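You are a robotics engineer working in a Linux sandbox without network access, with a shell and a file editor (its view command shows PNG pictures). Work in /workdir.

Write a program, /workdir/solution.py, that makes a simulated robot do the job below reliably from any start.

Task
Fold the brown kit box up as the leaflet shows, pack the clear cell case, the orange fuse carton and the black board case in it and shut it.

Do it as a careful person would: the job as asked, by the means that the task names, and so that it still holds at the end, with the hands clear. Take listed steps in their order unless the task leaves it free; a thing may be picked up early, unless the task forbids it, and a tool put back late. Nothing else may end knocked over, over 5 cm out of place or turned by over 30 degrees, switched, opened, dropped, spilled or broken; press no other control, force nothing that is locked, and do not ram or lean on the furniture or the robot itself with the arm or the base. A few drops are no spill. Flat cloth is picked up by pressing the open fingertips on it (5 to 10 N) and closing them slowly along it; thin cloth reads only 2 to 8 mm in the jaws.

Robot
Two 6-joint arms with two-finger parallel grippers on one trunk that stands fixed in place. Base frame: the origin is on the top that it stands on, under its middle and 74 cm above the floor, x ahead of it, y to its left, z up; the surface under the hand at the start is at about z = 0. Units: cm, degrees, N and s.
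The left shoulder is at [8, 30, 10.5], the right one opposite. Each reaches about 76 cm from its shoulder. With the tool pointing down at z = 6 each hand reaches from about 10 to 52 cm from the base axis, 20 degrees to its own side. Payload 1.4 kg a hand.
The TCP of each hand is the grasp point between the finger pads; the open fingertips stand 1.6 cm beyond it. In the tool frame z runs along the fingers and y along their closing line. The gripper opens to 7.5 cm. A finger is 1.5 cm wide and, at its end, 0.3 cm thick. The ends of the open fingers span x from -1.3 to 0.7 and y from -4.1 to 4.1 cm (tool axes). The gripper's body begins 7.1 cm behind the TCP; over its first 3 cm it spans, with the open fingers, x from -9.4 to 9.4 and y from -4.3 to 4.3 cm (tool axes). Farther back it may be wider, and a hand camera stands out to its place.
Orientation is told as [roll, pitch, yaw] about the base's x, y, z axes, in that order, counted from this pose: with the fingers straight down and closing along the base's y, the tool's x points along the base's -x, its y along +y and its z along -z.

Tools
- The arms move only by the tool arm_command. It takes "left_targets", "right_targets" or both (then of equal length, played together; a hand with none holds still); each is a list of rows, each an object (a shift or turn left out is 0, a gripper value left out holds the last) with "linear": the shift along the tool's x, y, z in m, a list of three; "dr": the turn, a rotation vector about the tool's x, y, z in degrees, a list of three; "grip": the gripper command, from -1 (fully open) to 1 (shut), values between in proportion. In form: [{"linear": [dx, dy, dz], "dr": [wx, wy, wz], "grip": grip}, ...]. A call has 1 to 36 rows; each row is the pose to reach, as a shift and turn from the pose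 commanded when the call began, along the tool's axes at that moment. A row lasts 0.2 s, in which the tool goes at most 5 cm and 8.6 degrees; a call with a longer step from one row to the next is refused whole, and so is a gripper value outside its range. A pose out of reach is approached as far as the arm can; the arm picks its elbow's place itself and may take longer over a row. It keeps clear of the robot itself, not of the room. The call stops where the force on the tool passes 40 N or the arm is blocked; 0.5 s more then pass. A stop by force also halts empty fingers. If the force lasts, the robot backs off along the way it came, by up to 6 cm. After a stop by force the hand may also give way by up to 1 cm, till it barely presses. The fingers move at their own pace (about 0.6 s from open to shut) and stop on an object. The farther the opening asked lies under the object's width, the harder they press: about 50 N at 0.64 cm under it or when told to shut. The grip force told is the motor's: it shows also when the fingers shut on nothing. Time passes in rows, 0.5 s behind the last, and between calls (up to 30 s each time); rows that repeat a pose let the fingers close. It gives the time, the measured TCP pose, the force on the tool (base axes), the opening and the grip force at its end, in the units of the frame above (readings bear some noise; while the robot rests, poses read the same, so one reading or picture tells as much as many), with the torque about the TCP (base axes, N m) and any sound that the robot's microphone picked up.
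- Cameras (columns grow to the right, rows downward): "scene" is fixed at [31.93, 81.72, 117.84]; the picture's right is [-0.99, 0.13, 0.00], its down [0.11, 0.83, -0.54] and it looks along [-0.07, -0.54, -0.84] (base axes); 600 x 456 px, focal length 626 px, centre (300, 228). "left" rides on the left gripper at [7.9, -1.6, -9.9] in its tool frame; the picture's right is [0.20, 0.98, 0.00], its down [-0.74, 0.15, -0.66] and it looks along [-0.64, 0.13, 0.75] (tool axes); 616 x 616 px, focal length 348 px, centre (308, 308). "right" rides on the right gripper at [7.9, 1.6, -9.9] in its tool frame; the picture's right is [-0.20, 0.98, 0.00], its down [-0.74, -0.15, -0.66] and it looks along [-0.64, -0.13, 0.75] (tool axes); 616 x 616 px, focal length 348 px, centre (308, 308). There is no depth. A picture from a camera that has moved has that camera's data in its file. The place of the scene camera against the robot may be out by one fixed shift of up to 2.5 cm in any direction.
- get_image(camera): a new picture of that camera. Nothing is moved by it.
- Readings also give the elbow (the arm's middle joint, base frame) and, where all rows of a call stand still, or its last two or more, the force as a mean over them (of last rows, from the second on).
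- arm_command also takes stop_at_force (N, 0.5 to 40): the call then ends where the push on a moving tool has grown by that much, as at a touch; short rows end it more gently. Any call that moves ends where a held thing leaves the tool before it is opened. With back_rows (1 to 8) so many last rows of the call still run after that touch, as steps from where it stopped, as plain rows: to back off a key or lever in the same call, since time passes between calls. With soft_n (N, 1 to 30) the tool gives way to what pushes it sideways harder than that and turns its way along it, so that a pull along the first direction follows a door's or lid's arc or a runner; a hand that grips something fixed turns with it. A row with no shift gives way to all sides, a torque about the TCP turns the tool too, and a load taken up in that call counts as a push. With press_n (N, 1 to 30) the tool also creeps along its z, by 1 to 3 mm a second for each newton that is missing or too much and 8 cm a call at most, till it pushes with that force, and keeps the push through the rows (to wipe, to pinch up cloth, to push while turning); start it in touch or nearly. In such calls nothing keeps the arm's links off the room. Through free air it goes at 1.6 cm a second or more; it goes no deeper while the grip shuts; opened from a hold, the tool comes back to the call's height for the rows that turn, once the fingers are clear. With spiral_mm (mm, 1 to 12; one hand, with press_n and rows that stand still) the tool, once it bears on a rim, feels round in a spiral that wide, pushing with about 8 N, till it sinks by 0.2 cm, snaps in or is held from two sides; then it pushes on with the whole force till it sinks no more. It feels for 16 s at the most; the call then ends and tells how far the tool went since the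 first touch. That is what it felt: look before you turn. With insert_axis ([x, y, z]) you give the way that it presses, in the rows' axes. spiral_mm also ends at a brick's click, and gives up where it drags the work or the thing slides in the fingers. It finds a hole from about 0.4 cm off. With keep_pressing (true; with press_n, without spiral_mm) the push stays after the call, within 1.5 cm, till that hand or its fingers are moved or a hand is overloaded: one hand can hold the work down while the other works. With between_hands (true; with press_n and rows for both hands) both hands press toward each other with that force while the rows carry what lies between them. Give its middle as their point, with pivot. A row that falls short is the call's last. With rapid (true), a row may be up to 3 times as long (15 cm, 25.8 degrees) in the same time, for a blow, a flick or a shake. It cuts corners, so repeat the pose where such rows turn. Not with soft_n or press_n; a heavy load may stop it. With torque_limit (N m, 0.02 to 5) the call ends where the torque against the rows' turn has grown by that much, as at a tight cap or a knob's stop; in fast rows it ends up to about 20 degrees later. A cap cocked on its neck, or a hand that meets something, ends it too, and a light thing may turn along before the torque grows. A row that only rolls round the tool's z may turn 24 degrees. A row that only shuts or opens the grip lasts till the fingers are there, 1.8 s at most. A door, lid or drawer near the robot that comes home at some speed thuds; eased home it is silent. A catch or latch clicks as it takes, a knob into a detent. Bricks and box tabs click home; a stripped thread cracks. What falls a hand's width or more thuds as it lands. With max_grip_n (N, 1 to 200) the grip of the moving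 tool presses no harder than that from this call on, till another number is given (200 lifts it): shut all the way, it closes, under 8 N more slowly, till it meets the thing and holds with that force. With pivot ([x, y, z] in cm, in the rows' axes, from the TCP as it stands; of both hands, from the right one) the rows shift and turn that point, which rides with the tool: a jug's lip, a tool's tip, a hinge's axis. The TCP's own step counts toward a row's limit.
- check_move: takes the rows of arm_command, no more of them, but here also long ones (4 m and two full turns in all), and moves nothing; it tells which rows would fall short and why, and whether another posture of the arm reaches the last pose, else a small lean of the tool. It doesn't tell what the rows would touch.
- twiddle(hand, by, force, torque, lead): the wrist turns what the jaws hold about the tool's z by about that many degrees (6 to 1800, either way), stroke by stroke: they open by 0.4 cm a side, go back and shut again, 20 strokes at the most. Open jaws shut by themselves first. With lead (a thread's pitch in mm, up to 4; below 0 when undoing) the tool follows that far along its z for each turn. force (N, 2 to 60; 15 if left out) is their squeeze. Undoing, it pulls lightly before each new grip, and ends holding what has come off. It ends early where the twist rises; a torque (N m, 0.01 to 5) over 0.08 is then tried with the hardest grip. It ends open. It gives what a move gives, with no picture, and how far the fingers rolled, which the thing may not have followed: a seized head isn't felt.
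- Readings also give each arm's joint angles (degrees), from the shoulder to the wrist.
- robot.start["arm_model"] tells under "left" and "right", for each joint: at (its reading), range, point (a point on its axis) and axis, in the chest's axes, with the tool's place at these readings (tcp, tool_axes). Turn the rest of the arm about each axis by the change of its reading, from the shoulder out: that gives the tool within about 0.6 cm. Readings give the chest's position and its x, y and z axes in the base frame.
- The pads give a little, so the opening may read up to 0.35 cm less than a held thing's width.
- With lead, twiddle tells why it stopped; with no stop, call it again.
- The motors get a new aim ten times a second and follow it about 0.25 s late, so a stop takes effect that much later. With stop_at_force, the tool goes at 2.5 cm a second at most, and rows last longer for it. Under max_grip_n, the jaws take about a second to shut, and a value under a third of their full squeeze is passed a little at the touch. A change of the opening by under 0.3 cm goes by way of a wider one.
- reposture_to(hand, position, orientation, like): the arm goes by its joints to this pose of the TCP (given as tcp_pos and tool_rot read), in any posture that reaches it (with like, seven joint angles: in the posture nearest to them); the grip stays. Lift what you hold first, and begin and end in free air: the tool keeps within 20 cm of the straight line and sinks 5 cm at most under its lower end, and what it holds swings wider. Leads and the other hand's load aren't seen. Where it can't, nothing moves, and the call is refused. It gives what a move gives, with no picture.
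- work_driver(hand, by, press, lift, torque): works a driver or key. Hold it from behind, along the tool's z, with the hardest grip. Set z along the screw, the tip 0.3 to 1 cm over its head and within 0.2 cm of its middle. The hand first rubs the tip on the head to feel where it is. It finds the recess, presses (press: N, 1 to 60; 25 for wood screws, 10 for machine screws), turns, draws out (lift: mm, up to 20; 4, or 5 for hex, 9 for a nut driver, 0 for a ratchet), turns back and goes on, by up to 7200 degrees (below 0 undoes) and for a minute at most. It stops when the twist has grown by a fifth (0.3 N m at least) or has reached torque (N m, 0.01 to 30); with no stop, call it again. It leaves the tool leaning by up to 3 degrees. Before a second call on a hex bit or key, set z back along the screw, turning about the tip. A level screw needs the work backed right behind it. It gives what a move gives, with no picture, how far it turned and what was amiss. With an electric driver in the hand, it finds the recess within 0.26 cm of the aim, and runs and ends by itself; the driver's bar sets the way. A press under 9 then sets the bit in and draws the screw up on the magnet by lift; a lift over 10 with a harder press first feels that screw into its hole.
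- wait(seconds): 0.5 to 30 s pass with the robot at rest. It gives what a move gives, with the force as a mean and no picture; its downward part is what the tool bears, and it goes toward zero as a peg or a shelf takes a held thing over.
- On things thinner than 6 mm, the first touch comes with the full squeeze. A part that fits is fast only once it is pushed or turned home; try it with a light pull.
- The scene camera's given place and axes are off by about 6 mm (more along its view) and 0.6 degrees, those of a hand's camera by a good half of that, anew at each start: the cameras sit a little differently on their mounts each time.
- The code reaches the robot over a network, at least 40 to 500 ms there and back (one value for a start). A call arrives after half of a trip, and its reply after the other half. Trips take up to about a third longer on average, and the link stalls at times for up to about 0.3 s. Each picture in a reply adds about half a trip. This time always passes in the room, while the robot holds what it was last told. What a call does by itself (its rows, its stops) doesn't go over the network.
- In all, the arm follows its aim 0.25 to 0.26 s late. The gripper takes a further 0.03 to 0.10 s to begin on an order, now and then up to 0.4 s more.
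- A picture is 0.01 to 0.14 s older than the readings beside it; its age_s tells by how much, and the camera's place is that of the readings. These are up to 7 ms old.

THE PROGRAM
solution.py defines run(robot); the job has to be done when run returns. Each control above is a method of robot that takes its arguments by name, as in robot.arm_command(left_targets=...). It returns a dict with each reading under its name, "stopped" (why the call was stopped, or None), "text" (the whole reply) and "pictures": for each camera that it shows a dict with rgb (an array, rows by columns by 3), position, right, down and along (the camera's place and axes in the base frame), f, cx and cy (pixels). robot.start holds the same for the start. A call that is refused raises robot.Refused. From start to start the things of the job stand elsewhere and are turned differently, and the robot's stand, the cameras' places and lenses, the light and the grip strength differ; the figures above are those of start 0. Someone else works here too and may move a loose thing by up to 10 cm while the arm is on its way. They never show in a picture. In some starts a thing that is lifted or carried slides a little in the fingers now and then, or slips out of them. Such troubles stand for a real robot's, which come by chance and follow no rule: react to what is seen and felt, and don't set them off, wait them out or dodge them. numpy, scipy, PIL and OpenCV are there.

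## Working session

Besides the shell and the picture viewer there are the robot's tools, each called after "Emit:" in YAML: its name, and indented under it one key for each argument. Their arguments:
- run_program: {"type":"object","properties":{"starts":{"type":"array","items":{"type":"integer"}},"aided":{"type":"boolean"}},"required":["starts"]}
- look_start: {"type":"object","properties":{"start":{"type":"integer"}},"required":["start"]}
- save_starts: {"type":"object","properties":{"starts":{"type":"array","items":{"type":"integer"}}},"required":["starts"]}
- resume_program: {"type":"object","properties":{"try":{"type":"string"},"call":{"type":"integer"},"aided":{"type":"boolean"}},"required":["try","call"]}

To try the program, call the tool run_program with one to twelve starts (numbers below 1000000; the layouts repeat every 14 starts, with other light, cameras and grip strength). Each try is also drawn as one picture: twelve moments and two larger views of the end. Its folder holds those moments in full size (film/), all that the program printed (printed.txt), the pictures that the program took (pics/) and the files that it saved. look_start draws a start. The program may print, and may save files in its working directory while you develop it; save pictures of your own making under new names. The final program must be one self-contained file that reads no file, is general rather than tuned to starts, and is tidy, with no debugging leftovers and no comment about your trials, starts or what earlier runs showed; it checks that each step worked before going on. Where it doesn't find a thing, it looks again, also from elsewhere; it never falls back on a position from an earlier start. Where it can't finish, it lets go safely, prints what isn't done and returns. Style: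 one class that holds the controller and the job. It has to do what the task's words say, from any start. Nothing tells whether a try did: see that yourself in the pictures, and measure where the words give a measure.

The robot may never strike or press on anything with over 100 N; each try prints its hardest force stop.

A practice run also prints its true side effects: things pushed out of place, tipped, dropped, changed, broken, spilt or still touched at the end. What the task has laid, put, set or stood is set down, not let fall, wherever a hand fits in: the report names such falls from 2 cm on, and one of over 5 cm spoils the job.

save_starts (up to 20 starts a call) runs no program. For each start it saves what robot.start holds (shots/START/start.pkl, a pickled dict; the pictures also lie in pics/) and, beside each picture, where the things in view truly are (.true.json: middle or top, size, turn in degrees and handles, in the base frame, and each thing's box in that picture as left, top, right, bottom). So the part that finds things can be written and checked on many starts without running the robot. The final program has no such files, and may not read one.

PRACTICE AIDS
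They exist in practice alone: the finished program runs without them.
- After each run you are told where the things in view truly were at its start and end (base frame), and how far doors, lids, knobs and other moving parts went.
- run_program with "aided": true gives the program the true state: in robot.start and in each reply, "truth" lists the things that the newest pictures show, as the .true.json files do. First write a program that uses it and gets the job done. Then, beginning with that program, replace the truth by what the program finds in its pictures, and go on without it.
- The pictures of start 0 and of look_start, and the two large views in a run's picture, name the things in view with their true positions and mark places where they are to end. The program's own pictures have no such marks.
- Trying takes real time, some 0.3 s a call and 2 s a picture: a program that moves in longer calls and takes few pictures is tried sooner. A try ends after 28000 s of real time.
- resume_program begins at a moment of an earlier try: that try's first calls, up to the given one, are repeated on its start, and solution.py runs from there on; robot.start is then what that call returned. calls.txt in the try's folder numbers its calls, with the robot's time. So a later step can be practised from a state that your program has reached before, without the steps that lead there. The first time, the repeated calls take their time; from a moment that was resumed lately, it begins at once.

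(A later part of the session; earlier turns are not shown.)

```bash
cd /workdir; cat src/10_motion.py src/20_plans.py
```

```text
class BoxPacker:
    """Moves the two arms, looks through the cameras and does the job."""

    def __init__(self, robot):
        self.robot = robot
        self.readings = robot.start
        self.errors = {hand: np.zeros(24) for hand in HANDS}
        self.sent = {hand: self.read_angles(hand) for hand in HANDS}
        self.wanted = dict(self.sent)
        self.trailing = {hand: np.zeros(6) for hand in HANDS}
        self.aim = {hand: self.here(hand) for hand in HANDS}
        self.random = np.random.default_rng(0)
        self.blocks = []
        self.pose = None
        self.folds = {}
        self.items = {}

    # ------------------------------------------------------------ where the hands are
    def read_angles(self, hand):
        """The joint angles, taken from the finer readings of the TCP."""
        axes = Rotation.from_euler('xyz', self.readings[hand + '_tool_rot'], degrees=True).as_matrix() @ DOWN
        return joint_angles(hand, vec(*self.readings[hand + '_tcp_pos']), axes)[0]

    def tool(self, hand, q, errors=None):
        """True place of the TCP and true tool axes at joint readings q."""
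        e = self.errors[hand] if errors is None else errors
        p, R = links(hand, q + e[:6] + e[6:12] * weight_torques(hand, q))
        stand, foot = spin(e[12:15]), vec(6, 30 * SIDE[hand], 6.4)
        return (p[..., 5, :] - foot) @ stand.T + foot + e[15:18], stand @ R[..., 5, :, :] @ spin(e[18:21])

    def angles(self, hand, tip, axes):
        """Joint readings at which the fingertips truly have this pose, and how far that is within reach."""
        e = self.errors[hand]
        stand, foot = spin(e[12:15]), vec(6, 30 * SIDE[hand], 6.4)
        q, reach = joint_angles(hand, (tip - axes @ TIP - foot - e[15:18]) @ stand + foot,
                                stand.T @ axes @ spin(-e[18:21]))
        return q - e[:6] - e[6:12] * weight_torques(hand, q - e[:6]), reach

    def way_at(self, hand, q, width):
        tcp, axes = self.tool(hand, q)
        return Way(tcp + axes @ TIP, axes, width)

    def here(self, hand):
        return self.way_at(hand, self.read_angles(hand), min(self.readings[hand + '_gripper_width'], OPEN))

    def strain(self, hand, q, rows):
        """Degrees by which the soft joints must be led past q to exert the rows' forces."""
        p, R = links(hand, q)
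        contact = TIP + (rows.finger * rows.width / 2)[..., None] * Y
        point = p[..., 5, :] + apply(R[..., 5, :, :], contact)
        return np.degrees(joint_torques(hand, p, R, point, rows.force) / STIFFNESS)

    # ------------------------------------------------------------ room to move
    def room(self, hand, q, width, points=None):
        """Least gap of an arm to the table, the trunk, its own base, the fixed things and some points."""
        middle, radius = balls(hand, q, width), BALLS[:, 4]
        body, own = self.body_room(hand, middle), slice(WRIST, -4)
        gap = np.minimum(body, (middle[..., own, 2] - radius[own]).min(-1))
        for normals, offsets in self.blocks:
            gap = np.minimum(gap, ((middle[..., 4:, :] @ normals.T - offsets).max(-1) - radius[4:]).min(-1))
        if points is not None and len(points):
            gap = np.minimum(gap, gaps(middle[..., WRIST:, :], radius[WRIST:], points, np.zeros(len(points))))
        return gap

    @staticmethod
    def body_room(hand, middle):
        radius, height = BALLS[:, 4], middle[..., 2]
        trunk = np.hypot(middle[..., 0] - .3 + .28 * np.maximum(height - 11, 0), middle[..., 1]) - radius
        base = np.minimum(gaps(middle[..., WRIST + 1:, :], radius[WRIST + 1:], middle[..., :5, :], radius[:5]),
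                          gaps(middle[..., WRIST + 1:, :], radius[WRIST + 1:], FEET, np.full(len(FEET), 4.3)))
        return np.minimum((trunk - np.interp(height, (4.5, 12.5), (6, 2.5))).min(-1), base - .5)

    def rate(self, hand, rows, points=None):
        """How much room (cm) the rows leave, and the arm's balls at them, both as it stands and as it is led."""
        q, reach = self.angles(hand, rows.tip, rows.axes)
        led = q + self.strain(hand, q, rows)
        true = q + self.errors[hand][:6]
        margin = np.minimum(np.minimum(led, q) - LIMITS[0], LIMITS[1] - np.maximum(led, q)).min(-1) / 3
        stiff = (np.minimum(q[..., 2], led[..., 2]) - 25) / 3
        led_balls = balls(hand, led, rows.width)
        ahead = np.linalg.norm(links(hand, led)[0][..., 5, :] - links(hand, q)[0][..., 5, :], axis=-1)
        room = np.min([margin, stiff, reach * 5, 14 - ahead, self.room(hand, true, rows.width, points),
                       self.body_room(hand, led_balls)], 0)
        return room, np.stack([balls(hand, true, rows.width), led_balls])

    def other_arm(self, hand):
        other = OTHER[hand]
        width = self.aim[other].width
        return np.vstack([balls(other, self.wanted[other], width), balls(other, self.sent[other], width)])

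    # ------------------------------------------------------------ moving
    def send(self, paths, **options):
        """Plays lists of (joint angles, opening) for one or both hands; tells whether all rows ran."""
        poses = {}
        for hand, (q, width) in paths.items():
            q, width = np.vstack([self.sent[hand], np.clip(q, LIMITS[0] + .7, LIMITS[1] - .7)]), np.r_[width[0], width]
            p, R = links(hand, q)
            steps = np.linalg.norm(np.diff(p[:, 5], axis=0), axis=1) / 4.2
            turns = np.linalg.norm(spin_of(inverse(R[:-1, 5]) @ R[1:, 5]), axis=1) / 7.5
            counts = np.ceil(np.maximum(np.maximum(steps, turns), .1)).astype(int)
            at = np.concatenate([k + np.arange(1, n + 1) / n for k, n in enumerate(counts)])
            poses[hand] = np.array([np.interp(at, np.arange(len(q)), column) for column in (*q.T, width)]).T
        length = max(map(len, poses.values()))
        for first in range(0, length, 36):
            targets, last = {}, {}
            for hand, rows in poses.items():
                rows = rows[np.minimum(np.arange(first, min(first + 36, length)), len(rows) - 1)]
                p0, R0 = (x[5] for x in links(hand, self.sent[hand]))
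                p, R = (x[:, 5] for x in links(hand, rows[:, :6]))
                grips = np.clip(1 - 2 * rows[:, 6] / OPEN, -1, 1)
                targets[hand + '_targets'] = [{'linear': list(map(float, shift)), 'dr': list(map(float, turn)), 'grip': float(grip)}
                                              for shift, turn, grip in zip((p - p0) @ R0 / 100, spin_of(R0.T @ R), grips)]
                last[hand] = rows[-1, :6]
            self.readings = self.robot.arm_command(**targets, **options)
            if self.readings['stopped'] or 'out of reach' in self.readings['text']:
                for hand in poses:
                    self.sent[hand] = self.wanted[hand] = self.read_angles(hand)
                    self.aim[hand] = self.here(hand)
                return False
            self.sent.update(last)
        return True

    def lead(self, hand, q):
        """The joint aims that bring the joints to q against their friction."""
        aims = []
        for row in q:
            self.trailing[hand] = np.clip(self.trailing[hand] + (row - self.wanted[hand]) / .15, -1, 1)
            self.wanted[hand] = row
            aims.append(row + self.trailing[hand] * FRICTION)
        return np.array(aims)

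    def move(self, ways, step=2., **options):
        """Takes the fingertips of one or both hands along ways in the robot's frame."""
        paths = {}
        for hand, list_ in ways.items():
            rows = between(self.aim[hand], list_, step)
            self.aim[hand], rows = rows[-1], stacked(rows)
            q = self.angles(hand, rows.tip, rows.axes)[0]
            paths[hand] = self.lead(hand, q) + self.strain(hand, q, rows), rows.width
        return self.send(paths, **options)

    def work(self, ways, step=2., **options):
        """The same for ways in the box frame."""
        return self.move({hand: placed(list_, self.pose) for hand, list_ in ways.items()}, step, **options)

    def lag(self, hand, push):
        """How many cm the fingertips trail their aim along a push, and how many cm they give to each newton of it."""
        aim, q = self.aim[hand]._replace(force=push), self.wanted[hand]
        give = links(hand, q + self.strain(hand, q, stacked([aim]))[0])[0][5] - links(hand, q)[0][5]
        return (aim.tip - self.here(hand).tip) @ push, give @ push * 1.1

    def follow(self, hand, ways, most, step=1.):
        """Pushes something along ways in the box frame, with as much more or less force as keeps the fingers on them."""
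        extra = 0.
        for way in between(self.aim[hand], placed(ways, self.pose), step, newtons=30):
            newtons = np.linalg.norm(way.force)
            push = way.force / max(newtons, 1e-6)
            extra = np.clip(extra, -newtons, most - newtons)
            self.move({hand: [way._replace(force=push * (newtons + extra))]}, .5)
            if newtons:
                behind, give = self.lag(hand, push)
                extra += .8 * (behind + SLACK) / give

    def rise(self, hand, height, width=None):
        """Eases off and takes the fingertips straight up."""
        now = self.aim[hand]._replace(force=0 * Z)
        up = now._replace(tip=vec(now.tip[0], now.tip[1], max(height, now.tip[2])))
        return self.move({hand: [now, up] + ([] if width is None else [up._replace(width=width)])})

    def pause(self, seconds):
        self.readings = self.robot.wait(seconds=seconds)

    def obstacles(self, but=None):
        """Points on the standing parts of the box and on the things to pack."""
        points = [item_points(name, pose) for name, pose in self.items.items() if name != but]
        if self.pose is not None and but != 'box':
            points.append(box_points(self.pose, self.folds))
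        points = np.vstack([np.zeros((0, 3))] + points)
        return points[points[:, 2] > .8]

    def route(self, hand, goal, width):
        """Joint angles that lead to the goal through free air, or None."""
        other, points, start = self.other_arm(hand), self.obstacles(), self.wanted[hand]

        def free_room(q):
            true = q + self.errors[hand][:6]
            middle = balls(hand, true, width)
            return np.min([self.room(hand, true, width, points), middle[:, -2:, 2].min(1) - 2,
                           gaps(middle, BALLS[:, 4], other, np.tile(BALLS[:, 4], 2)) - 1], 0)

        def line(a, b):
            return np.linspace(a, b, int(np.abs((b - a) * SWING).max() / 2.5) + 2)[1:]

        def free_part(q):
            near = np.min([ends[k] - .3 + np.abs((q - end) * SWING).max(1) / 15 for k, end in enumerate((start, goal))], 0)
            return np.argmin(np.r_[free_room(q) > np.minimum(1.5, near), False])

        def grow(tree, toward):
            nearest = min(tree, key=lambda branch: np.abs((branch[-1] - toward) * SWING).sum())
            q = line(nearest[-1], toward)
            count = free_part(q)
            count = count if count == len(q) else count - 2
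            if count > 0:
                tree.append(nearest + [q[count - 1]])
            return count == len(q)

        if (goal < LIMITS[0]).any() or (goal > LIMITS[1]).any():
            return None
        ends, trees = free_room(np.array([start, goal])), ([[start]], [[goal]])
        met = grow(trees[0], goal)
        for attempt in range(1500):
            if met:
                break
            first, second = trees[attempt % 2], trees[1 - attempt % 2]
            toward = first[self.random.integers(len(first))][-1] + self.random.normal(size=6) * 12 / SWING - vec(0, 8, 0, 0, 0, 0)
            grow(first, np.clip(toward, LIMITS[0] + vec(5, 35, 25, 5, 20, 3), LIMITS[1] - vec(5, 5, 15, 3, 20, 3)))
            met = grow(second, first[-1][-1])
        if not met:
            return None
        corners, path = trees[0][-1] + trees[1][-1][::-1], [start]
        while len(corners) > 1:
            reach = next((k for k in range(len(corners) - 1, 1, -1)
                          if free_part(line(corners[0], corners[k])) == len(line(corners[0], corners[k]))), 1)
            path.extend(line(corners[0], corners[reach]))
            corners = corners[reach:]
        return np.array(path[1:])

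    def travel(self, hand, way):
        """Takes a hand to a pose in the robot's frame by any free route."""
        goal = self.angles(hand, way.tip, way.axes)[0]
        q = self.route(hand, goal, max(way.width, self.aim[hand].width))
        if q is None:
            raise Trouble(f'the {hand} arm has no free way')
        self.aim[hand] = way._replace(force=0 * Z)
        if not self.send({hand: (self.lead(hand, q[::-2][::-1]), np.full(len(q[::2]), way.width))}):
            raise Trouble(f'the {hand} arm was stopped on its way')

    def settle(self, hand):
        """Gives the arm its place anew in so many words, for all other moves only count from the last."""
        q = self.wanted[hand] + np.where(self.wanted[hand] > LIMITS.mean(0), -2, 2)
        p, R = links(hand, q)
        angles = Rotation.from_matrix(R[5] @ DOWN).as_euler('xyz', degrees=True)
        self.readings = self.robot.reposture_to(hand=hand, position=p[5].tolist(), orientation=angles.tolist(),
                                                like=np.insert(q, 2, 0).tolist())
        self.sent[hand] = self.wanted[hand] = q
        self.aim[hand] = self.way_at(hand, q, self.aim[hand].width)

    def park(self, hand, needed=None):
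        """Folds an arm up over its base, turned away from the places that are needed, unless it is clear of them."""
        def gap(q):
            return gaps(balls(hand, q, OPEN)[2:], BALLS[2:, 4], needed, np.full(len(needed), 4.))

        q = PARKED
        if needed is not None:
            if gap(self.wanted[hand]) > 3 and self.aim[hand].tip[2] > 3:
                return
            q = max((PARKED + vec(turn, 0, 0, 0, 0, 0) for turn in (0, -30, 30, -60, -90)),
                    key=lambda q: min(gap(q), self.room(hand, q, OPEN), 3))
        self.travel(hand, self.way_at(hand, q, self.aim[hand].width))

    # ------------------------------------------------------------ choosing hands and postures
    def hold_rooms(self, hand, pose, hold):
        """The room that each way of a hold leaves, and the arm's balls at it."""
        R, t = frame_of(pose)
        rows = hold.ways._replace(tip=hold.ways.tip @ R.T + t, axes=R @ hold.ways.axes, force=hold.ways.force @ R.T)
        q, reach = joint_angles(hand, rows.tip - rows.axes @ TIP, rows.axes)
        usable = np.flatnonzero((np.minimum(q - LIMITS[0], LIMITS[1] - q).min(1) > 0) & (reach > 0))
        rows = Way(*(field[usable] for field in rows))
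        room, arm = self.rate(hand, rows)
        good = np.flatnonzero(room > -.5)
        usable, room, arm, rows = usable[good], room[good], arm[:, good], Way(*(field[good] for field in rows))
        room = np.minimum(room, self.rate(hand, rows._replace(tip=rows.tip + HOVER, force=0 * rows.force))[0])
        if len(hold.card):
            room = np.minimum(room, gaps(arm[0, :, 1:-4], BALLS[1:-4, 4], hold.card @ R.T + t, np.full(len(hold.card), -.4)))
        return usable, room, arm

    def best_plan(self, pose, options):
        """Of (stages, holds) options, the one with most room: room, hand, stages and a way for each hold."""
        R, t = frame_of(pose)
        rated = []
        for stages, holds_ in options:
            rows = stacked(placed(sum(stages.values(), []), pose))
            for hand in HANDS:
                room, arm = self.rate(hand, rows)
                rated.append((min(room.min(), 2 + room.min() / 50), hand, stages, holds_, arm))
        best, known = (-1., None, None, None), {}
        for room, hand, stages, holds_, arm in sorted(rated, key=lambda r: -r[0])[:10]:
            if room <= best[0] + .1:
                break
            card, chosen = holds_[0].card @ R.T + t, []
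            if len(card):
                room = min(room, gaps(arm[0, :, 1:WRIST + 3], BALLS[1:WRIST + 3, 4], card, np.zeros(len(card))).min())
            names = np.repeat(list(stages), [len(ways) for ways in stages.values()])
            for hold in holds_:
                if (id(hold), hand) not in known:
                    known[id(hold), hand] = self.hold_rooms(OTHER[hand], pose, hold)
                usable, held, holder = known[id(hold), hand]
                good = np.flatnonzero(held > best[0])
                if room <= best[0] or not len(good):
                    break
                busy = arm[:, np.isin(names, hold.stages or names)][:, ::-2]
                radii = np.tile(BALLS[2:, 4], busy.shape[1])
                apart = np.min([gaps(holder[k, good, 2:], BALLS[2:, 4], busy[k, :, 2:].reshape(-1, 3), radii) for k in (0, 1)], 0)
                scores = np.minimum(np.minimum(held[good], apart - 1), 2) - 1.5 * (1 + hold.ways.axes[usable[good], 2, 2])
                room = min(room, scores.max())
                chosen.append(Way(*(field[usable[good[scores.argmax()]]] for field in hold.ways)))
            if room > best[0] and len(chosen) == len(holds_):
                best = room, hand, stages, chosen
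        return best

    def reach_room(self, hand, ways, poses, needed):
        """The room that ways in the box frame leave at each pose of the box; -9 where it is less than needed."""
        room, alive = np.full(len(poses), 9.), np.arange(len(poses))
        keys = [ways[k] for k in np.unique(np.linspace(0, len(ways) - 1, 10).round().astype(int))]
        for way in keys[::3]:
            rows = riding(way, poses[alive])
            q, reach = joint_angles(hand, rows.tip - rows.axes @ TIP, rows.axes)
            q = q - self.errors[hand][:6]
            alive = alive[(np.minimum(q - LIMITS[0], LIMITS[1] - q).min(1) > 1) & (reach > 0)]
        for way in keys[::2] + keys[1::2]:
            if len(alive):
                room[alive] = np.minimum(room[alive], self.rate(hand, riding(way, poses[alive]))[0])
                alive = alive[room[alive] > needed]
        return np.where(np.isin(np.arange(len(poses)), alive), room, -9)

    def station(self, options):
        """A pose of the box, not far from its present one, at which one of the options has good room."""
        poses = np.array(list(product(np.arange(14., 39, 2), np.arange(-24., 27, 3), np.arange(-180., 180, 15))))
        costs = np.linalg.norm((poses - self.pose)[:, :2], axis=1) / 50 + np.abs(wrap(poses[:, 2] - self.pose[2])) / 250
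        order, best = np.argsort(costs), (-9., None)
        card, things = box_points((0, 0, 0), self.folds)[::2], self.obstacles('box') * vec(1, 1, 0)
        for part in np.array_split(order, 6):
            if best[0] > 1.8 - costs[part[0]]:
                break
            part = part[self.table_room(card, poses[part], things) > 1.2]
            rooms = np.array([np.max([self.reach_room(hand, sum(stages.values(), []), poses[part], .6) for hand in HANDS], 0)
                              for stages, _ in options])
            hopes = np.minimum(rooms.max(0), 2) - costs[part]
            for _ in range(12):
                if not len(part) or hopes.max() < best[0] + .1:
                    break
                k = hopes.argmax()
                room = self.best_plan(poses[part[k]], [options[i] for i in np.flatnonzero(rooms[:, k] > 0)])[0]
                best = max(best, (room - costs[part[k]], poses[part[k]]), key=lambda b: b[0])
                apart = np.abs(wrap(poses[part] - poses[part[k]]) / vec(5, 5, 20)).max(1)
                hopes -= np.where(apart == 0, 9, np.clip(1.8 - room, .1, 1) * np.maximum(1.5 - apart, 0))
        return best[1]

    def options(self, step):
        """The ways in which a step may be done, each with the ways of holding the box meanwhile."""
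        def hold(ways, *changes, stages=None):
            card = np.vstack([box_points((0, 0, 0), {**self.folds, **change}) for change in changes or [{step: 0}]])
            return Hold(stacked(ways), card[card[:, 2] > 1.5], stages)

        side, found = SIDE.get(step.split()[0]), []
        rising = [{'back': angle, 'lid': 0} for angle in (50, 90)]
        if step.endswith('side'):
            push = -side * Y
            for spot in (-3, 0, 3):
                hinge = PANELS[step].hinge + spot * X
                held = hold(holds([hinge + span * push for span in (10.5, 13.5, 16.5)], 27, -5 * push))
                found += [({**prise_ways(hinge, push, 3.88, 16, f), **crease_ways(hinge, push, 3.88, 152, f)}, [held]) for f in (1, -1)]
        elif step.endswith('ear'):
            end = -1 if 'front' in step else 1
            held = hold(holds([(-end * 2, -side * 4), (-end * 2, side * 3), (-9, 0), (13, 4), (13, -4), (19, 0)], 12))
            found = [(ear_ways(side, end, lean, toward, heel), [held])
                     for lean, toward in ((12, 10), (16, 10), (20, -25), (20, 45), (26, 10), (28, -35), (28, 55))
                     for heel in ((65, 85), (35, 85), (0, 85), (-45, 90), (65, 130))]
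        elif step == 'front':
            held = hold(holds([(2, -3), (2, 3), (3.5, 0)], 20, -2 * X))
            found = [({**chain_ways(vec(-6.4, .6 * f, .15), X, 8.15, f, (14, 32, 50, 70, 90)), **roll_ways(.6 * f, f)}, [held])
                     for f in (1, -1)]
        elif step.endswith(('wing', 'flap')):
            angle, newtons, spots, spans = (152, 3.5, (-1.2, 1.2), (6, 8.5, 11)) if side else (124, 6.5, (-3, 0, 3), (5, 6.5))
            push = -PANELS[step].outward
            for spot in spots:
                hinge = PANELS[step].hinge + spot * np.cross(push, Z)
                held = hold(holds([hinge + span * push for span in spans], 25, -3 * push), {'back': 0, 'lid': 0, step: 0})
                found += [(ramp_ways(hinge, push, 3.04, angle, newtons, roll, sway), [held])
                          for roll in (-90, 0, 90) for sway in (-18, 0, 18)]
        elif step == 'back':
            held = hold(holds([(-1.5, -4), (-1.5, 4), (1, -4), (1, 4)], 16), *rising, {'back': 90, 'lid': 12})
            found = [(back_ways(3 * s, roll * s, sway * s), [held]) for s in (1, -1) for roll in (-90, 0) for sway in (20, 34)]
        elif step == 'shut':
            held = hold(sum((holds([(-1, item.slot)], 12, height=item.size[2] + CARD) for item in ITEMS.values()), []),
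                        *rising, {'back': 90, 'lid': 26}, stages=['behind', 'draw'])
            for y in (2, -2):
                backed = hold(stoppers(y), {'back': 90, 'lid': 64}, stages=['fold', 'tuck', 'press'])
                found += [(shut_ways(y, f, sway), [held, backed]) for f in (1, -1) for sway in (-30, -15, 0, 15, 30)]
        return [option for option in found if option[0]]

    def tip_plan(self, pose, folds, end, angle):
        """Room, hand, ways and the places swept for tipping the box by a side, so that the table bends a crease."""
        R, t = frame_of(pose)
        card = box_points((0, 0, 0), folds)
        raised, angles = card[card[:, 0] * end < 6.4], np.linspace(0, angle, 6)
        swept = [(raised @ T.T + shift) @ R.T + t for T, shift in (tipped(end, a) for a in angles)]
        best = (-9., None, None, None)
        for side, closing, lean in product((1, -1), (1, -1), (0, 12, 24, 36)):
            grip = side_grip(side, 0, closing, -end * lean)
            grip = side_grip(side, end * (4.7 - (finger_end(2.4) @ grip.axes[0] * end).max()), closing, -end * lean)
            held = [Way(T @ grip.tip + shift, T @ grip.axes, 0., -3 * Z * (a > 0)) for a in angles for T, shift in [tipped(end, a)]]
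            stages = {'down': [grip._replace(tip=grip.tip + 4.5 * Z), grip], 'tip': held}
            for hand in HANDS:
                room, arm = self.rate(hand, stacked(placed(stages['down'] + held, pose)))
                if room.min() > best[0]:
                    room = min(room.min(), *(gaps(middle[1:FINGERS], BALLS[1:FINGERS, 4], points, np.zeros(len(points)))
                                             for middle, points in zip(arm[0, 3:], swept[1:])))
                    score = min(room, 2) - .15 * (4.7 - end * grip.tip[0])
                    if score > best[0]:
                        best = score, hand, stages, np.vstack(swept + list(arm[0]))
        return best
```

```bash
cd /workdir; cat src/40_shift.py dev/tail.py exp/e15.py exp/e16.py dev/build.sh dev/dry.py
```

```text
    # ------------------------------------------------------------ moving the box and the things about
    def table_room(self, shape, poses, points):
        """Least gap, at each pose, between a thing's points and the trunk, the arms' bases, fixed things and points."""
        world = shape @ inverse(about(Z, poses[:, 2])) + (poses * vec(1, 1, 0))[:, None]
        gap = np.hypot(world[..., 0], world[..., 1]) - 5.5
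        bases = np.hypot(world[..., 0] - 6, np.maximum(np.abs(np.abs(world[..., 1]) - 30) - 6, 0)) - 4.5
        gap = np.where(shape[:, 2] > .8, np.minimum(gap, bases), gap)
        for normals, offsets in self.blocks:
            gap = np.minimum(gap, (world @ normals.T - offsets).max(-1))
        gap = gap.min(1)
        if len(points):
            gap = np.minimum(gap, gaps(world, np.zeros(len(shape)), points, np.zeros(len(points))) - .7)
        return gap

    def box_route(self, goal):
        """Poses that take the box to a goal with as much room as can be had on a short way."""
        shape, start = box_points((0, 0, 0), self.folds)[::2], self.pose
        things = self.obstacles('box') * vec(1, 1, 0)
        ends = self.table_room(shape, np.array([start, goal]), things)
        turn, best = wrap(goal[2] - start[2]), (-np.inf, None)
        for attempt in range(300):
            end = vec(goal[0], goal[1], start[2] + turn - (360 * np.sign(turn) if abs(turn) > 130 and attempt % 2 else 0))
            stops = [start + (end - start) * self.random.random() + self.random.normal(size=3) * vec(6, 6, 15)
                     for _ in range(0 if attempt < 2 else 1 + attempt % 3 // 2)]
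            poses = glide([start, *sorted(stops, key=lambda p: abs(p[2] - start[2])), end], 5)
            gone = np.arange(len(poses))
            needed = np.minimum(2.5, np.minimum(ends[0] + .2 * gone, ends[1] + .2 * gone[::-1]))
            score = 25 * min((self.table_room(shape, poses[::2], things) - needed[::2]).min(), 0) - len(poses)
            if score > best[0]:
                best = score, poses
            if attempt == 1 and best[0] == -len(best[1]):
                break
        return best[1]

    def box_grips(self):
        """Ways to take hold of the box: a standing side between the jaws, or else two fingertips on flat card."""
        standing = [SIDE[hand] for hand in HANDS if self.folds.get(hand + ' side', 0) > 55]
        if standing:
            return [Way(vec(0, 9.3 * side, 1.7), about(Y, lean) @ tool_axes(-Z, closing * Y), 3.5)
                    for side in standing for closing in (1, -1) for lean in (0, 20, -20, 35, -35)]
        places = [(vec(x, y, CARD), X) for x, y in ((0, 11), (0, -11), (17, 10.2), (17, -10.2))]
        places += [(vec(x, 0, CARD), Y) for x in (-12.7, -8.3, 8.3, 23.5)]
        if self.folds.get('back', 0) + self.folds.get('lid', 0) > 4:
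            places = [(place, line) for place, line in places if place[0] < 6]
        return [Way(place, about(line, lean) @ tool_axes(-Z, closing * line), OPEN, -9 * Z)
                for place, line in places for closing in (1, -1) for lean in (0, 20, -20)]

    def shift_box(self, goal):
        """Slides the box over the table to a pose, taking hold as often as it needs."""
        for _ in range(12):
            if np.linalg.norm((self.pose - goal)[:2]) < 1.2 and abs(wrap(self.pose[2] - goal[2])) < 3.5:
                return
            poses, best = self.box_route(goal), (0, None, None, None)
            for hand in HANDS:
                for grip in self.box_grips():
                    room = self.rate(hand, riding(grip, poses))[0]
                    room[0] = min(room[0], self.rate(hand, riding(grip._replace(tip=grip.tip + 5 * Z), poses[:1]))[0][0])
                    count = np.argmin(np.r_[room, 0] > .7)
                    sure = 1 if grip.tip[1] else .5
                    score = sure * count + min(room[:count].min(), 3) / 2 - 10 * (1 + grip.axes[2, 2]) if count > 1 else 0
                    if score > best[0]:
                        best = score, hand, grip, poses[:count]
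            if best[1] is None:
                raise Trouble('no hand can move the box')
            self.slide(*best[1:])
        raise Trouble('the box does not get to its place')

    def slide(self, hand, grip, poses):
        pinch = not grip.force.any()
        above = grip._replace(tip=grip.tip + 5 * Z, force=0 * Z)
        self.clear_away(OTHER[hand])
        self.travel(hand, placed([above], self.pose)[0])
        if not self.box_is_there(hand):
            return
        held = grip._replace(width=0.) if pinch else grip
        self.work({hand: [grip._replace(force=0 * Z), held, held]}, 1.5, max_grip_n=30)
        poses, lead = poses - poses[0] + self.pose, np.zeros(3)
        for part in [poses[k:k + 4] for k in range(1, len(poses), 4)] + [poses[-1:]] * (0 if pinch else 2):
            if not self.move({hand: [placed([held], pose + lead)[0] for pose in part]}, 1.5):
                break
            self.pose = pose_held(self.here(hand), grip)
            lead = np.clip(lead + .8 * wrap(part[-1] - self.pose), -vec(4, 4, 12), vec(4, 4, 12))
        self.work({hand: [held, grip._replace(force=0 * Z), grip._replace(force=0 * Z), above]})
        self.find_box(hand)

    def item_grips(self, name, pose, points):
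        """The room that each hand, way of closing and lean has for taking a thing at a pose."""
        size = ITEMS[name].size
        grips = [Way(Z * max(.9, size[2] - 1.6), about(Y, lean) @ tool_axes(-Z, closing * Y), size[1] + 1)
                 for closing in (1, -1) for lean in (-26, -13, 0, 13, 26)]
        rows = stacked(placed(grips + [grip._replace(tip=grip.tip + 5.5 * Z) for grip in grips], pose))
        return grips, np.array([self.rate(hand, rows, points)[0].reshape(2, -1).min(0) for hand in HANDS])

    def carry_plan(self, name, goal):
        """The hand, the grip, and the poses and heights on the way that take a thing to a goal, or None."""
        start, points = self.items[name], self.obstacles(name)
        tall, shape = points[points[:, 2] > 4.6], item_points(name, (0, 0, 0)) + 4 * Z
        grips, at_start = self.item_grips(name, start, tall)
        choices = []
        for turn in wrap(goal[2] - start[2]) + vec(0, 180, -180):
            end = vec(goal[0], goal[1], start[2] + turn)
            rooms = np.minimum(at_start, self.item_grips(name, end, tall)[1])
            choices += [(min(rooms[h, k], 2) + 6 * (-1 - grips[k].axes[2, 2]) - abs(turn) / 300, HANDS[h], grips[k], end)
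                        for h, k in np.argwhere(rooms > .6)]
        choices.sort(key=lambda choice: -choice[0])
        for attempt in range(120 * bool(choices)):
            _, hand, grip, end = choices[attempt % min(len(choices), 6)]
            stops = round_the_base(hand, start, end) + self.random.normal(size=3) * (attempt // 6) * vec(.5, .5, 1.5)
            poses = glide([start, *stops, end], 0, 2, 8)
            heights = np.interp(self.table_room(shape * vec(1, 1, 0), poses, points * vec(1, 1, 0)), (3, 7), (5, 2))
            rows = riding(grip, poses)
            if self.table_room(shape, poses, tall).min() > .8 and \
                    self.rate(hand, rows._replace(tip=rows.tip + heights[:, None] * Z), tall)[0].min() > .5:
                return hand, grip, poses, heights
        return None

    def carry(self, name, goal, floor=0., spread_=3.):
        """Picks a thing up and sets it down at a goal; tells whether it was still in the jaws there."""
        plan = self.carry_plan(name, goal)
        if plan is None:
            raise Trouble(f'no hand can carry the {name}')
        hand, grip, poses, heights = plan

        def at(pose, height, width):
            return placed([grip._replace(tip=grip.tip + height * Z, width=width)], pose)[0]

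        self.clear_away(OTHER[hand])
        self.travel(hand, at(poses[0], 5.5, OPEN))
        self.move({hand: [at(poses[0], 1, OPEN), at(poses[0], .4, OPEN), at(poses[0], 0, OPEN)]})
        self.move({hand: [at(poses[0], 0, 0)] * 2}, max_grip_n=25)
        self.move({hand: [at(pose, height, 0) for pose, height in zip(poses, heights)] + [at(poses[-1], floor + 1, 0)] * 2}, 2.5)
        self.move({hand: [at(poses[-1], floor, 0)]}, .3)
        width = ITEMS[name].size[1] + spread_
        self.move({hand: [at(poses[-1], floor, width)] * 2 + [at(poses[-1], 5.5, width)]})
        self.items[name] = poses[-1]

    def clear_away(self, hand):
        if np.abs(self.wanted[hand] - PARKED).max() > 5:
            self.park(hand)


import pickle, time, os
DRY=os.getcwd()=='/tmp/dry'
np.set_printoptions(precision=1,suppress=True,linewidth=170)
TN={'left side':'left side','right side':'right side','front wall':'front','wall top':'rim','inner wall':'inner','back wall':'back','lid':'lid','lid flap':'flap','left lid wing':'left wing','right lid wing':'right wing',**{f'{a} {b} ear':f'{a} {b} ear' for a in HANDS for b in ('front','back')}}
def short(n): return ''.join(w[0] for w in n.split()).upper() if ' ' in n else n
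class Spy:
    def __init__(s,r,g): s.r=r; s.g=g; s.start=r.start; s.Refused=r.Refused; s.n=0; s.truth={}; s.note(r.start)
    def note(s,o):
        s.time=o.get('time_s',getattr(s,'time',0))
        for t in o.get('truth') or []: s.truth[t['name']]=t
    def __getattr__(s,k):
        def f(**kw):
            s.n+=1; o=getattr(s.r,k)(**kw); s.note(o)
            if k in('arm_command','wait','reposture_to'):
                extra=[l for l in o['text'].split('\n') if l and not l.startswith(('time_s','left_','right_','chest','left joints allow','right joints allow'))]
                if extra or o['stopped']: s.g.log('    !',o['stopped'],[e[:200] for e in extra])
            return o
        return f
class Dev(BoxPacker):
    def __init__(s,robot):
        s.strict=True; s.logf=open('log.txt','w'); super().__init__(Spy(robot,s))
    def log(s,*a): print(f'#{s.robot.n} t{s.robot.time:.0f}',*a,file=s.logf,flush=True)
    def send(s,paths,**kw):
        ok=super().send(paths,**kw)
        if not ok and s.strict: s.log('FAILED',{h:(p[0][0],p[0][-1]) for h,p in paths.items()},s.tl()); s.st('after',*paths); raise Trouble('move failed')
        return ok
    def lag(s,h,push):
        b,c=super().lag(h,push)
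        if DRY: return -SLACK,c
        if s.__dict__.get('chatty'): s.st(f'  f{np.linalg.norm(s.aim[h].force):.1f} lag{b:.1f}',h)
        return b,c
    def cal9(s):
        for h in HANDS:
            x=pickle.load(open(f'/workdir/dev/cal9_{h}.pkl','rb'))['x']; e=s.errors[h]
            e[:6]=x[:6]; e[6:12]=x[12:18]; e[12:15]=x[30:33]; e[15:18]=x[33:36]/5; e[18:21]=x[24:27]; s.aim[h]=s.here(h)
    def tfolds(s): return {TN[n[14:]]:t['now'] for n,t in s.robot.truth.items() if 'now' in t and n[14:] in TN}
    def tpose(s):
        t=s.robot.truth['brown kit box']; return vec(t['centre'][0],t['centre'][1],wrap(t['yaw']+90))
    def cheat(s,pic=True):
        if pic: s.robot.get_image(camera='scene')
        s.pose=s.tpose(); s.folds=s.tfolds()
    def tl(s):
        t=s.robot.truth.get('brown kit box')
        if not t: return ''
        return s.changed()+f" box{s.tpose()}"+(f" tilt{t['tilt']} z{t['centre'][2]}" if t['tilt'] or t['centre'][2]>.25 else '')
    def changed(s):
        now=s.tfolds(); old=s.__dict__.setdefault('seen',{}); out=[]
            if abs(v-old.get(k,0))>1.5: out.append(f'{short(k)}={v:.0f}'); old[k]=v
        return ' '.join(out)
    def st(s,tag,*hands):
        R,t=frame_of(s.pose); out=[]
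        for h in hands:
            w=s.here(h); out.append(f"{h[0]} {R.T@(w.tip-t)} e{R.T@(w.tip-s.aim[h].tip)} F{(R.T@vec(*s.readings[h+'_ft_force'])).round(0)} w{w.width:.1f}")
        s.log(tag,*out,'|',s.tl())
    def shot(s,c,name):
        P=s.robot.get_image(camera=c)['pictures'][c]; cv2.imwrite(name+'.png',P['rgb'][::-1,::-1,::-1] if c!='scene' else P['rgb'][...,::-1])
    # stand-ins for the eyes
    def cheat_all(s):
        s.cheat(); T=s.robot.truth
        s.items={n:vec(*T[n]['centre'][:2],T[n]['yaw']+90) for n in ITEMS if n in T}
        s.blocks=[block(T[n]['centre'],T[n]['yaw'],T[n]['size'],sl) for n,sl in (('leaflet',22),('parts bin',0)) if n in T]
    def box_is_there(s,hand): return True
    def find_box(s,hand):
        want=s.pose
        if not DRY: s.cheat(False)
        s.log('found',hand,'wanted',want,'is',s.pose)
    def slide(s,hand,grip,poses):
        s.log('slide',hand,grip.tip,grip.axes[:,2],len(poses)); super().slide(hand,grip,poses)
    def begin(s):
        s.cal9(); s.cheat_all()
        for h in HANDS:
            if np.abs(s.wanted[h]-PARKED).max()>6 and s.robot.time>5:
                w=s.aim[h]; s.wanted[h]=s.angles(h,vec(w.tip[0],w.tip[1],max(w.tip[2],7)),w.axes)[0]; s.settle(h)
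        for h in HANDS:
            if np.abs(s.wanted[h]-PARKED).max()>6: s.rise(h,10 if s.robot.time<5 else 6.5); s.park(h)
            s.settle(h)
    def go(s,step):
        O=s.options(step)
        if s.best_plan(s.pose,O)[0]>.7: return
        p=s.station(O); s.log('STATION',step,p); s.shift_box(p)
    def take(s,step,press=True):
        room,hand,stages,s.holds=s.best_plan(s.pose,s.options(step)); hold=s.holds[0]
        w=next(iter(stages.values()))[0]; s.log('PLAN',step,round(room,1),hand,w.tip,w.finger,'hold',hold.tip,hold.axes[:,2])
        o=OTHER[hand]; s.clear_away(hand); s.hold=hold
        if press:
            up=hold._replace(tip=hold.tip+HOVER,force=0*Z); s.travel(o,placed([up],s.pose)[0])
            s.work({o:[up._replace(tip=hold.tip+Z),hold._replace(force=0*Z),hold]},1.2); s.st('hold',o)
            s.travel(hand,placed([w],s.pose)[0])
        return hand,o,stages
    def see(s,tag,*h):
        if not DRY: s.robot.get_image(camera='scene')
        s.st(tag,*h)
    def slipped(s,h):
        f=s.aim[h].force*vec(1,1,0); return not DRY and (s.here(h).tip-s.aim[h].tip)@unit(f)>2.2
    def lift(s,h,S,gain):
        s.work({h:S['down']},1.5); s.work({h:S['bite']},.5); s.st('bite',h); base=s.here(h).tip[2]; more=0; last=-9
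        H=np.array([w.tip[2] for w in S['lift']])
        for k in range(8):
            if s.slipped(h): return False
            up=s.here(h).tip[2]-base if not DRY else k*.4
            if up>gain*H[-1]: return True
            more+=1.2*(up<last+.2); last=up
            w=S['lift'][min(np.searchsorted(H,up+.45),len(H)-1)]
            s.work({h:[w._replace(force=w.force+more*Z)]},.25); s.st(f'lift {more:.1f}',h)
        return False
    def prise(s,h,S):
        bent=False
        for k in range(5):
            ok=s.lift(h,S,.55 if bent else .65)
            if ok and bent: return
            if ok: bent=True; s.see('top',h); s.pause(2.5)
            s.work({h:S['let go'][(0 if ok else 1):]},1.5); s.see('let go',h)
        raise Trouble('prise')
    def done(s,hand,**folds):
        s.rise(OTHER[hand],6.5); s.park(hand); s.park(OTHER[hand])
        if DRY: s.folds.update(folds)
        else: s.cheat()
        s.log('DONE',s.tl())
    def crease(s,h,S,t,most=14):
        o=OTHER[h]
        s.follow(h,S['sweep'],most); s.st('sweep',h); s.pause(t/2); s.st('held',h); s.pause(t/2); s.st('held',h); s.work({h:S['back']},1); s.st('back',h)
    def tip(s,end,angle,t):
        room,h,S,need=s.tip_plan(s.pose,s.folds,end,angle); s.log('TIP',round(room,1),h,S['down'][1].tip,S['down'][1].axes[:,2])
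        s.park(OTHER[h],need); s.travel(h,placed(S['down'],s.pose)[0]); s.work({h:S['down'][1:]}); s.work({h:S['tip'][:1]*2},max_grip_n=200); s.st('pinch',h)
        s.work({h:S['tip']}); s.st('tipped',h); s.pause(t); s.work({h:S['tip'][::-1]}); s.st('down',h); s.work({h:S['down'][::-1]}); 
        if not DRY: s.cheat()
        s.log('DONE',s.tl())
def guarded(f):
    def run(robot):
        try: f(robot)
        except Trouble as e: print('TROUBLE',e); open('log.txt','a').write(f'TROUBLE {e}\n')
    return run
def ramp(g,step):
    h,o,S=g.take(step,False); H=g.hold; up=H._replace(tip=H.tip+HOVER+2.5*Z,force=0*Z)
    g.travel(o,placed([up],g.pose)[0]); g.work({o:[up._replace(tip=H.tip+HOVER)]})
    g.travel(h,placed(S['under'],g.pose)[0]); g.work({h:S['under'][1:]},1.2)
    g.see('under',h)
    g.work({o:[H._replace(force=0*Z),H]},.8); g.see('pressed',h,o)
    g.follow(h,S['sweep'][:4],18); g.see('half',h)
    g.follow(h,S['sweep'][4:],20); g.see('swept',h); g.pause(6); g.st('held',h); g.work({h:S['back']},1); g.st('back',h)
    g.done(h,**{step:75 if step=='flap' else 91})
def lid_up(g):
    h,o,S=g.take('back'); g.work({h:S['under'][1:]}); g.work({h:S['raise'][:4]},1.2); g.see('raise',h); g.work({h:S['raise'][4:]},1.2); g.see('raised',h,o); g.pause(5)
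    g.work({h:S['back']},1.5); g.done(h,back=47)
def pack(g):
    for n,it in ITEMS.items():
        if 'board' in n: g.carry(n,vec(31,-38,-15))
        R,t=frame_of(g.pose); g.carry(n,vec(*(R@vec(0,it.slot,0)+t)[:2],g.pose[2]),.3,.8); g.see('packed '+n)
        if not DRY: T=g.robot.truth[n]; g.log('   at',R.T@(vec(*T['centre'])-t),wrap(T['yaw']+90-g.pose[2]))
    for h in HANDS: g.clear_away(h)
    g.items={}
def shut(g):
    h,o,S=g.take('shut'); g.work({h:S['behind'][1:]}); g.work({h:S['draw']},1.); g.see('drawn',h,o)
    H,B=g.holds; g.work({o:[H._replace(force=0*Z),H._replace(force=0*Z,tip=H.tip+2.5*Z),H._replace(force=0*Z,tip=H.tip+3.5*Z-4*X)]})
    g.folds.update(back=90,lid=26); g.park(o); g.work({h:S['swing']},1.); g.see('swung',h); g.folds.update(lid=64)
    free=B._replace(force=0*Z); up=free._replace(tip=B.tip+HOVER+X); g.travel(o,placed([up],g.pose)[0]); g.work({o:[free._replace(tip=B.tip+X),free]},.6); g.st('stopper',o)
    g.work({h:S['fold'][:1]},.4); g.see('cradle',h); extra=0; push=frame_of(g.pose)[0]@X
    for k,w in enumerate(S['fold'][1:]*3+S['tuck']):
        g.work({h:[w._replace(force=w.force+extra*X)],o:[B._replace(force=B.force-extra*X)]},.4)
        (a,ca),(b,cb)=g.lag(h,push),g.lag(o,-push); g.see(f'tuck {extra:.1f} lag {a:.1f} {b:.1f}',h,o); extra=np.clip(extra+.8*(a+b+SLACK)/(ca+cb),-4,7)
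        if k in (2,5): g.shot(h,f'tuck{k}')
    g.work({h:S['press'][:1],o:[free]},.4); g.see('eased',h)
    for w in S['press'][1:]: g.work({h:[w]},.5); g.see('press',h)
    g.work({o:[up]}); g.pause(6); g.rise(h,9); g.shot(h,'shut'); g.st('off',h); g.pause(20); g.park(h); g.park(o); g.see('end')
@guarded
def run(robot):
    g=Dev(robot); g.begin()
    if DRY: g.pose=vec(21.3,4,89); g.folds={'left side':90,'right side':90,'front':90,'rim':85,'inner':95,**{f'{a} {b} ear':90 for a in HANDS for b in ('front','back')}}; g.items={}
    g.tip(1,35,4)
    if DRY: g.folds['back']=15
    for step in ('left wing','right wing','flap'):
        g.go(step); g.see('at'); g.cheat(False) if not DRY else 0
        ramp(g,step)
    g.go('back'); g.see('at'); g.cheat(False) if not DRY else 0
    lid_up(g)
    g.shift_box(vec(24,-6,55)); g.see('at'); g.cheat(False) if not DRY else 0
    g.log('PACK')
    if DRY: g.items={n:p for n,p in zip(ITEMS,(vec(21.6,-48.1,120),vec(31.6,-42.1,-90),vec(10.8,-47.2,128)))}
    pack(g); g.cheat() if not DRY else 0
    g.go('shut'); g.see('at'); g.cheat(False) if not DRY else 0
    g.strict=False; shut(g)
@guarded
def run(robot):
    g=Dev(robot); g.begin()
    if DRY:
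        g.pose=vec(24.3,-5.8,55); g.folds={'left side':90,'right side':90,'front':90,'rim':85,'inner':95,**{f'{a} {b} ear':90 for a in HANDS for b in ('front','back')},'back':47}
    g.items={n:p for n,p in zip(ITEMS,(vec(21.6,-48.1,120),vec(31.6,-42.1,-90),vec(10.8,-47.2,128)))}
    known={'left wing':95,'right wing':99,'flap':103,'left side':90,'right side':90,'front':90,'rim':85,'inner':95,**{f'{a} {b} ear':90 for a in HANDS for b in ('front','back')},'back':47}
    g.tfolds=lambda old=g.tfolds: {**known,**old()}
    g.folds={**known,**g.folds}
    pack(g); g.cheat() if not DRY else 0
    g.go('shut'); g.see('at'); g.cheat(False) if not DRY else 0
    g.strict=False; shut(g)
#!/bin/bash
# build.sh [experiment.py]: with an experiment, adds the dev tail
cd /workdir
if [ -n "$1" ]; then cat src/[0-8]*.py dev/tail.py "$1" > solution.py; else cat src/*.py > solution.py; fi
python3 -c "import ast;ast.parse(open('solution.py').read())"
"""dry run of solution.py on a purely kinematic stand-in: python3 dev/dry.py START"""
import sys,os,pickle,json,glob,runpy,numpy as np
from scipy.spatial.transform import Rotation as Rot
D=np.diag([-1.,1,-1])
class Fake:
    class Refused(Exception): pass
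    def __init__(s,k):
        s.start=pickle.load(open(f'/workdir/shots/{k}/start.pkl','rb')); s.o={k:v for k,v in s.start.items()}
        T={}
        for f in glob.glob(f'/workdir/shots/{k}/pics/*.true.json'):
            J=json.load(open(f))
            for t in (J if isinstance(J,list) else J['things']): T[t['name']]=t
        s.start['truth']=s.o['truth']=list(T.values()); s.o['stopped']=None; s.o['text']=''; s.dry=True
    def arm_command(s,**kw):
        for h in ('left','right'):
            rows=kw.get(h+'_targets')
            if not rows: continue
            assert len(rows)<=36
            p=np.array(s.o[h+'_tcp_pos']); R=Rot.from_euler('xyz',s.o[h+'_tool_rot'],degrees=True).as_matrix()@D
            L=np.array([[0,0,0]]+[r['linear'] for r in rows])*100; assert np.linalg.norm(np.diff(L,axis=0),axis=1).max()<5,'step'
            A=Rot.from_rotvec([[0,0,0]]+[r['dr'] for r in rows],degrees=True); assert (A[:-1].inv()*A[1:]).magnitude().max()<np.radians(8.6),'turn'
            s.o[h+'_tcp_pos']=list(p+R@L[-1]); s.o[h+'_tool_rot']=list(Rot.from_matrix(R@A[-1].as_matrix()@D).as_euler('xyz',degrees=True))
            s.o[h+'_gripper_width']=(1-rows[-1]['grip'])*3.75; n=len(rows)
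        s.o['time_s']+=.2*n+.5
        return dict(s.o)
    def reposture_to(s,hand,position,orientation,like=None): s.o[hand+'_tcp_pos']=position; s.o[hand+'_tool_rot']=orientation; return dict(s.o)
    def wait(s,seconds): s.o['time_s']+=seconds; return dict(s.o)
    def get_image(s,camera): return dict(s.o)
    def check_move(s,**kw): return dict(s.o)
os.makedirs('/tmp/dry',exist_ok=True); os.chdir('/tmp/dry')
runpy.run_path('/workdir/solution.py')['run'](Fake(int(sys.argv[1])))
```

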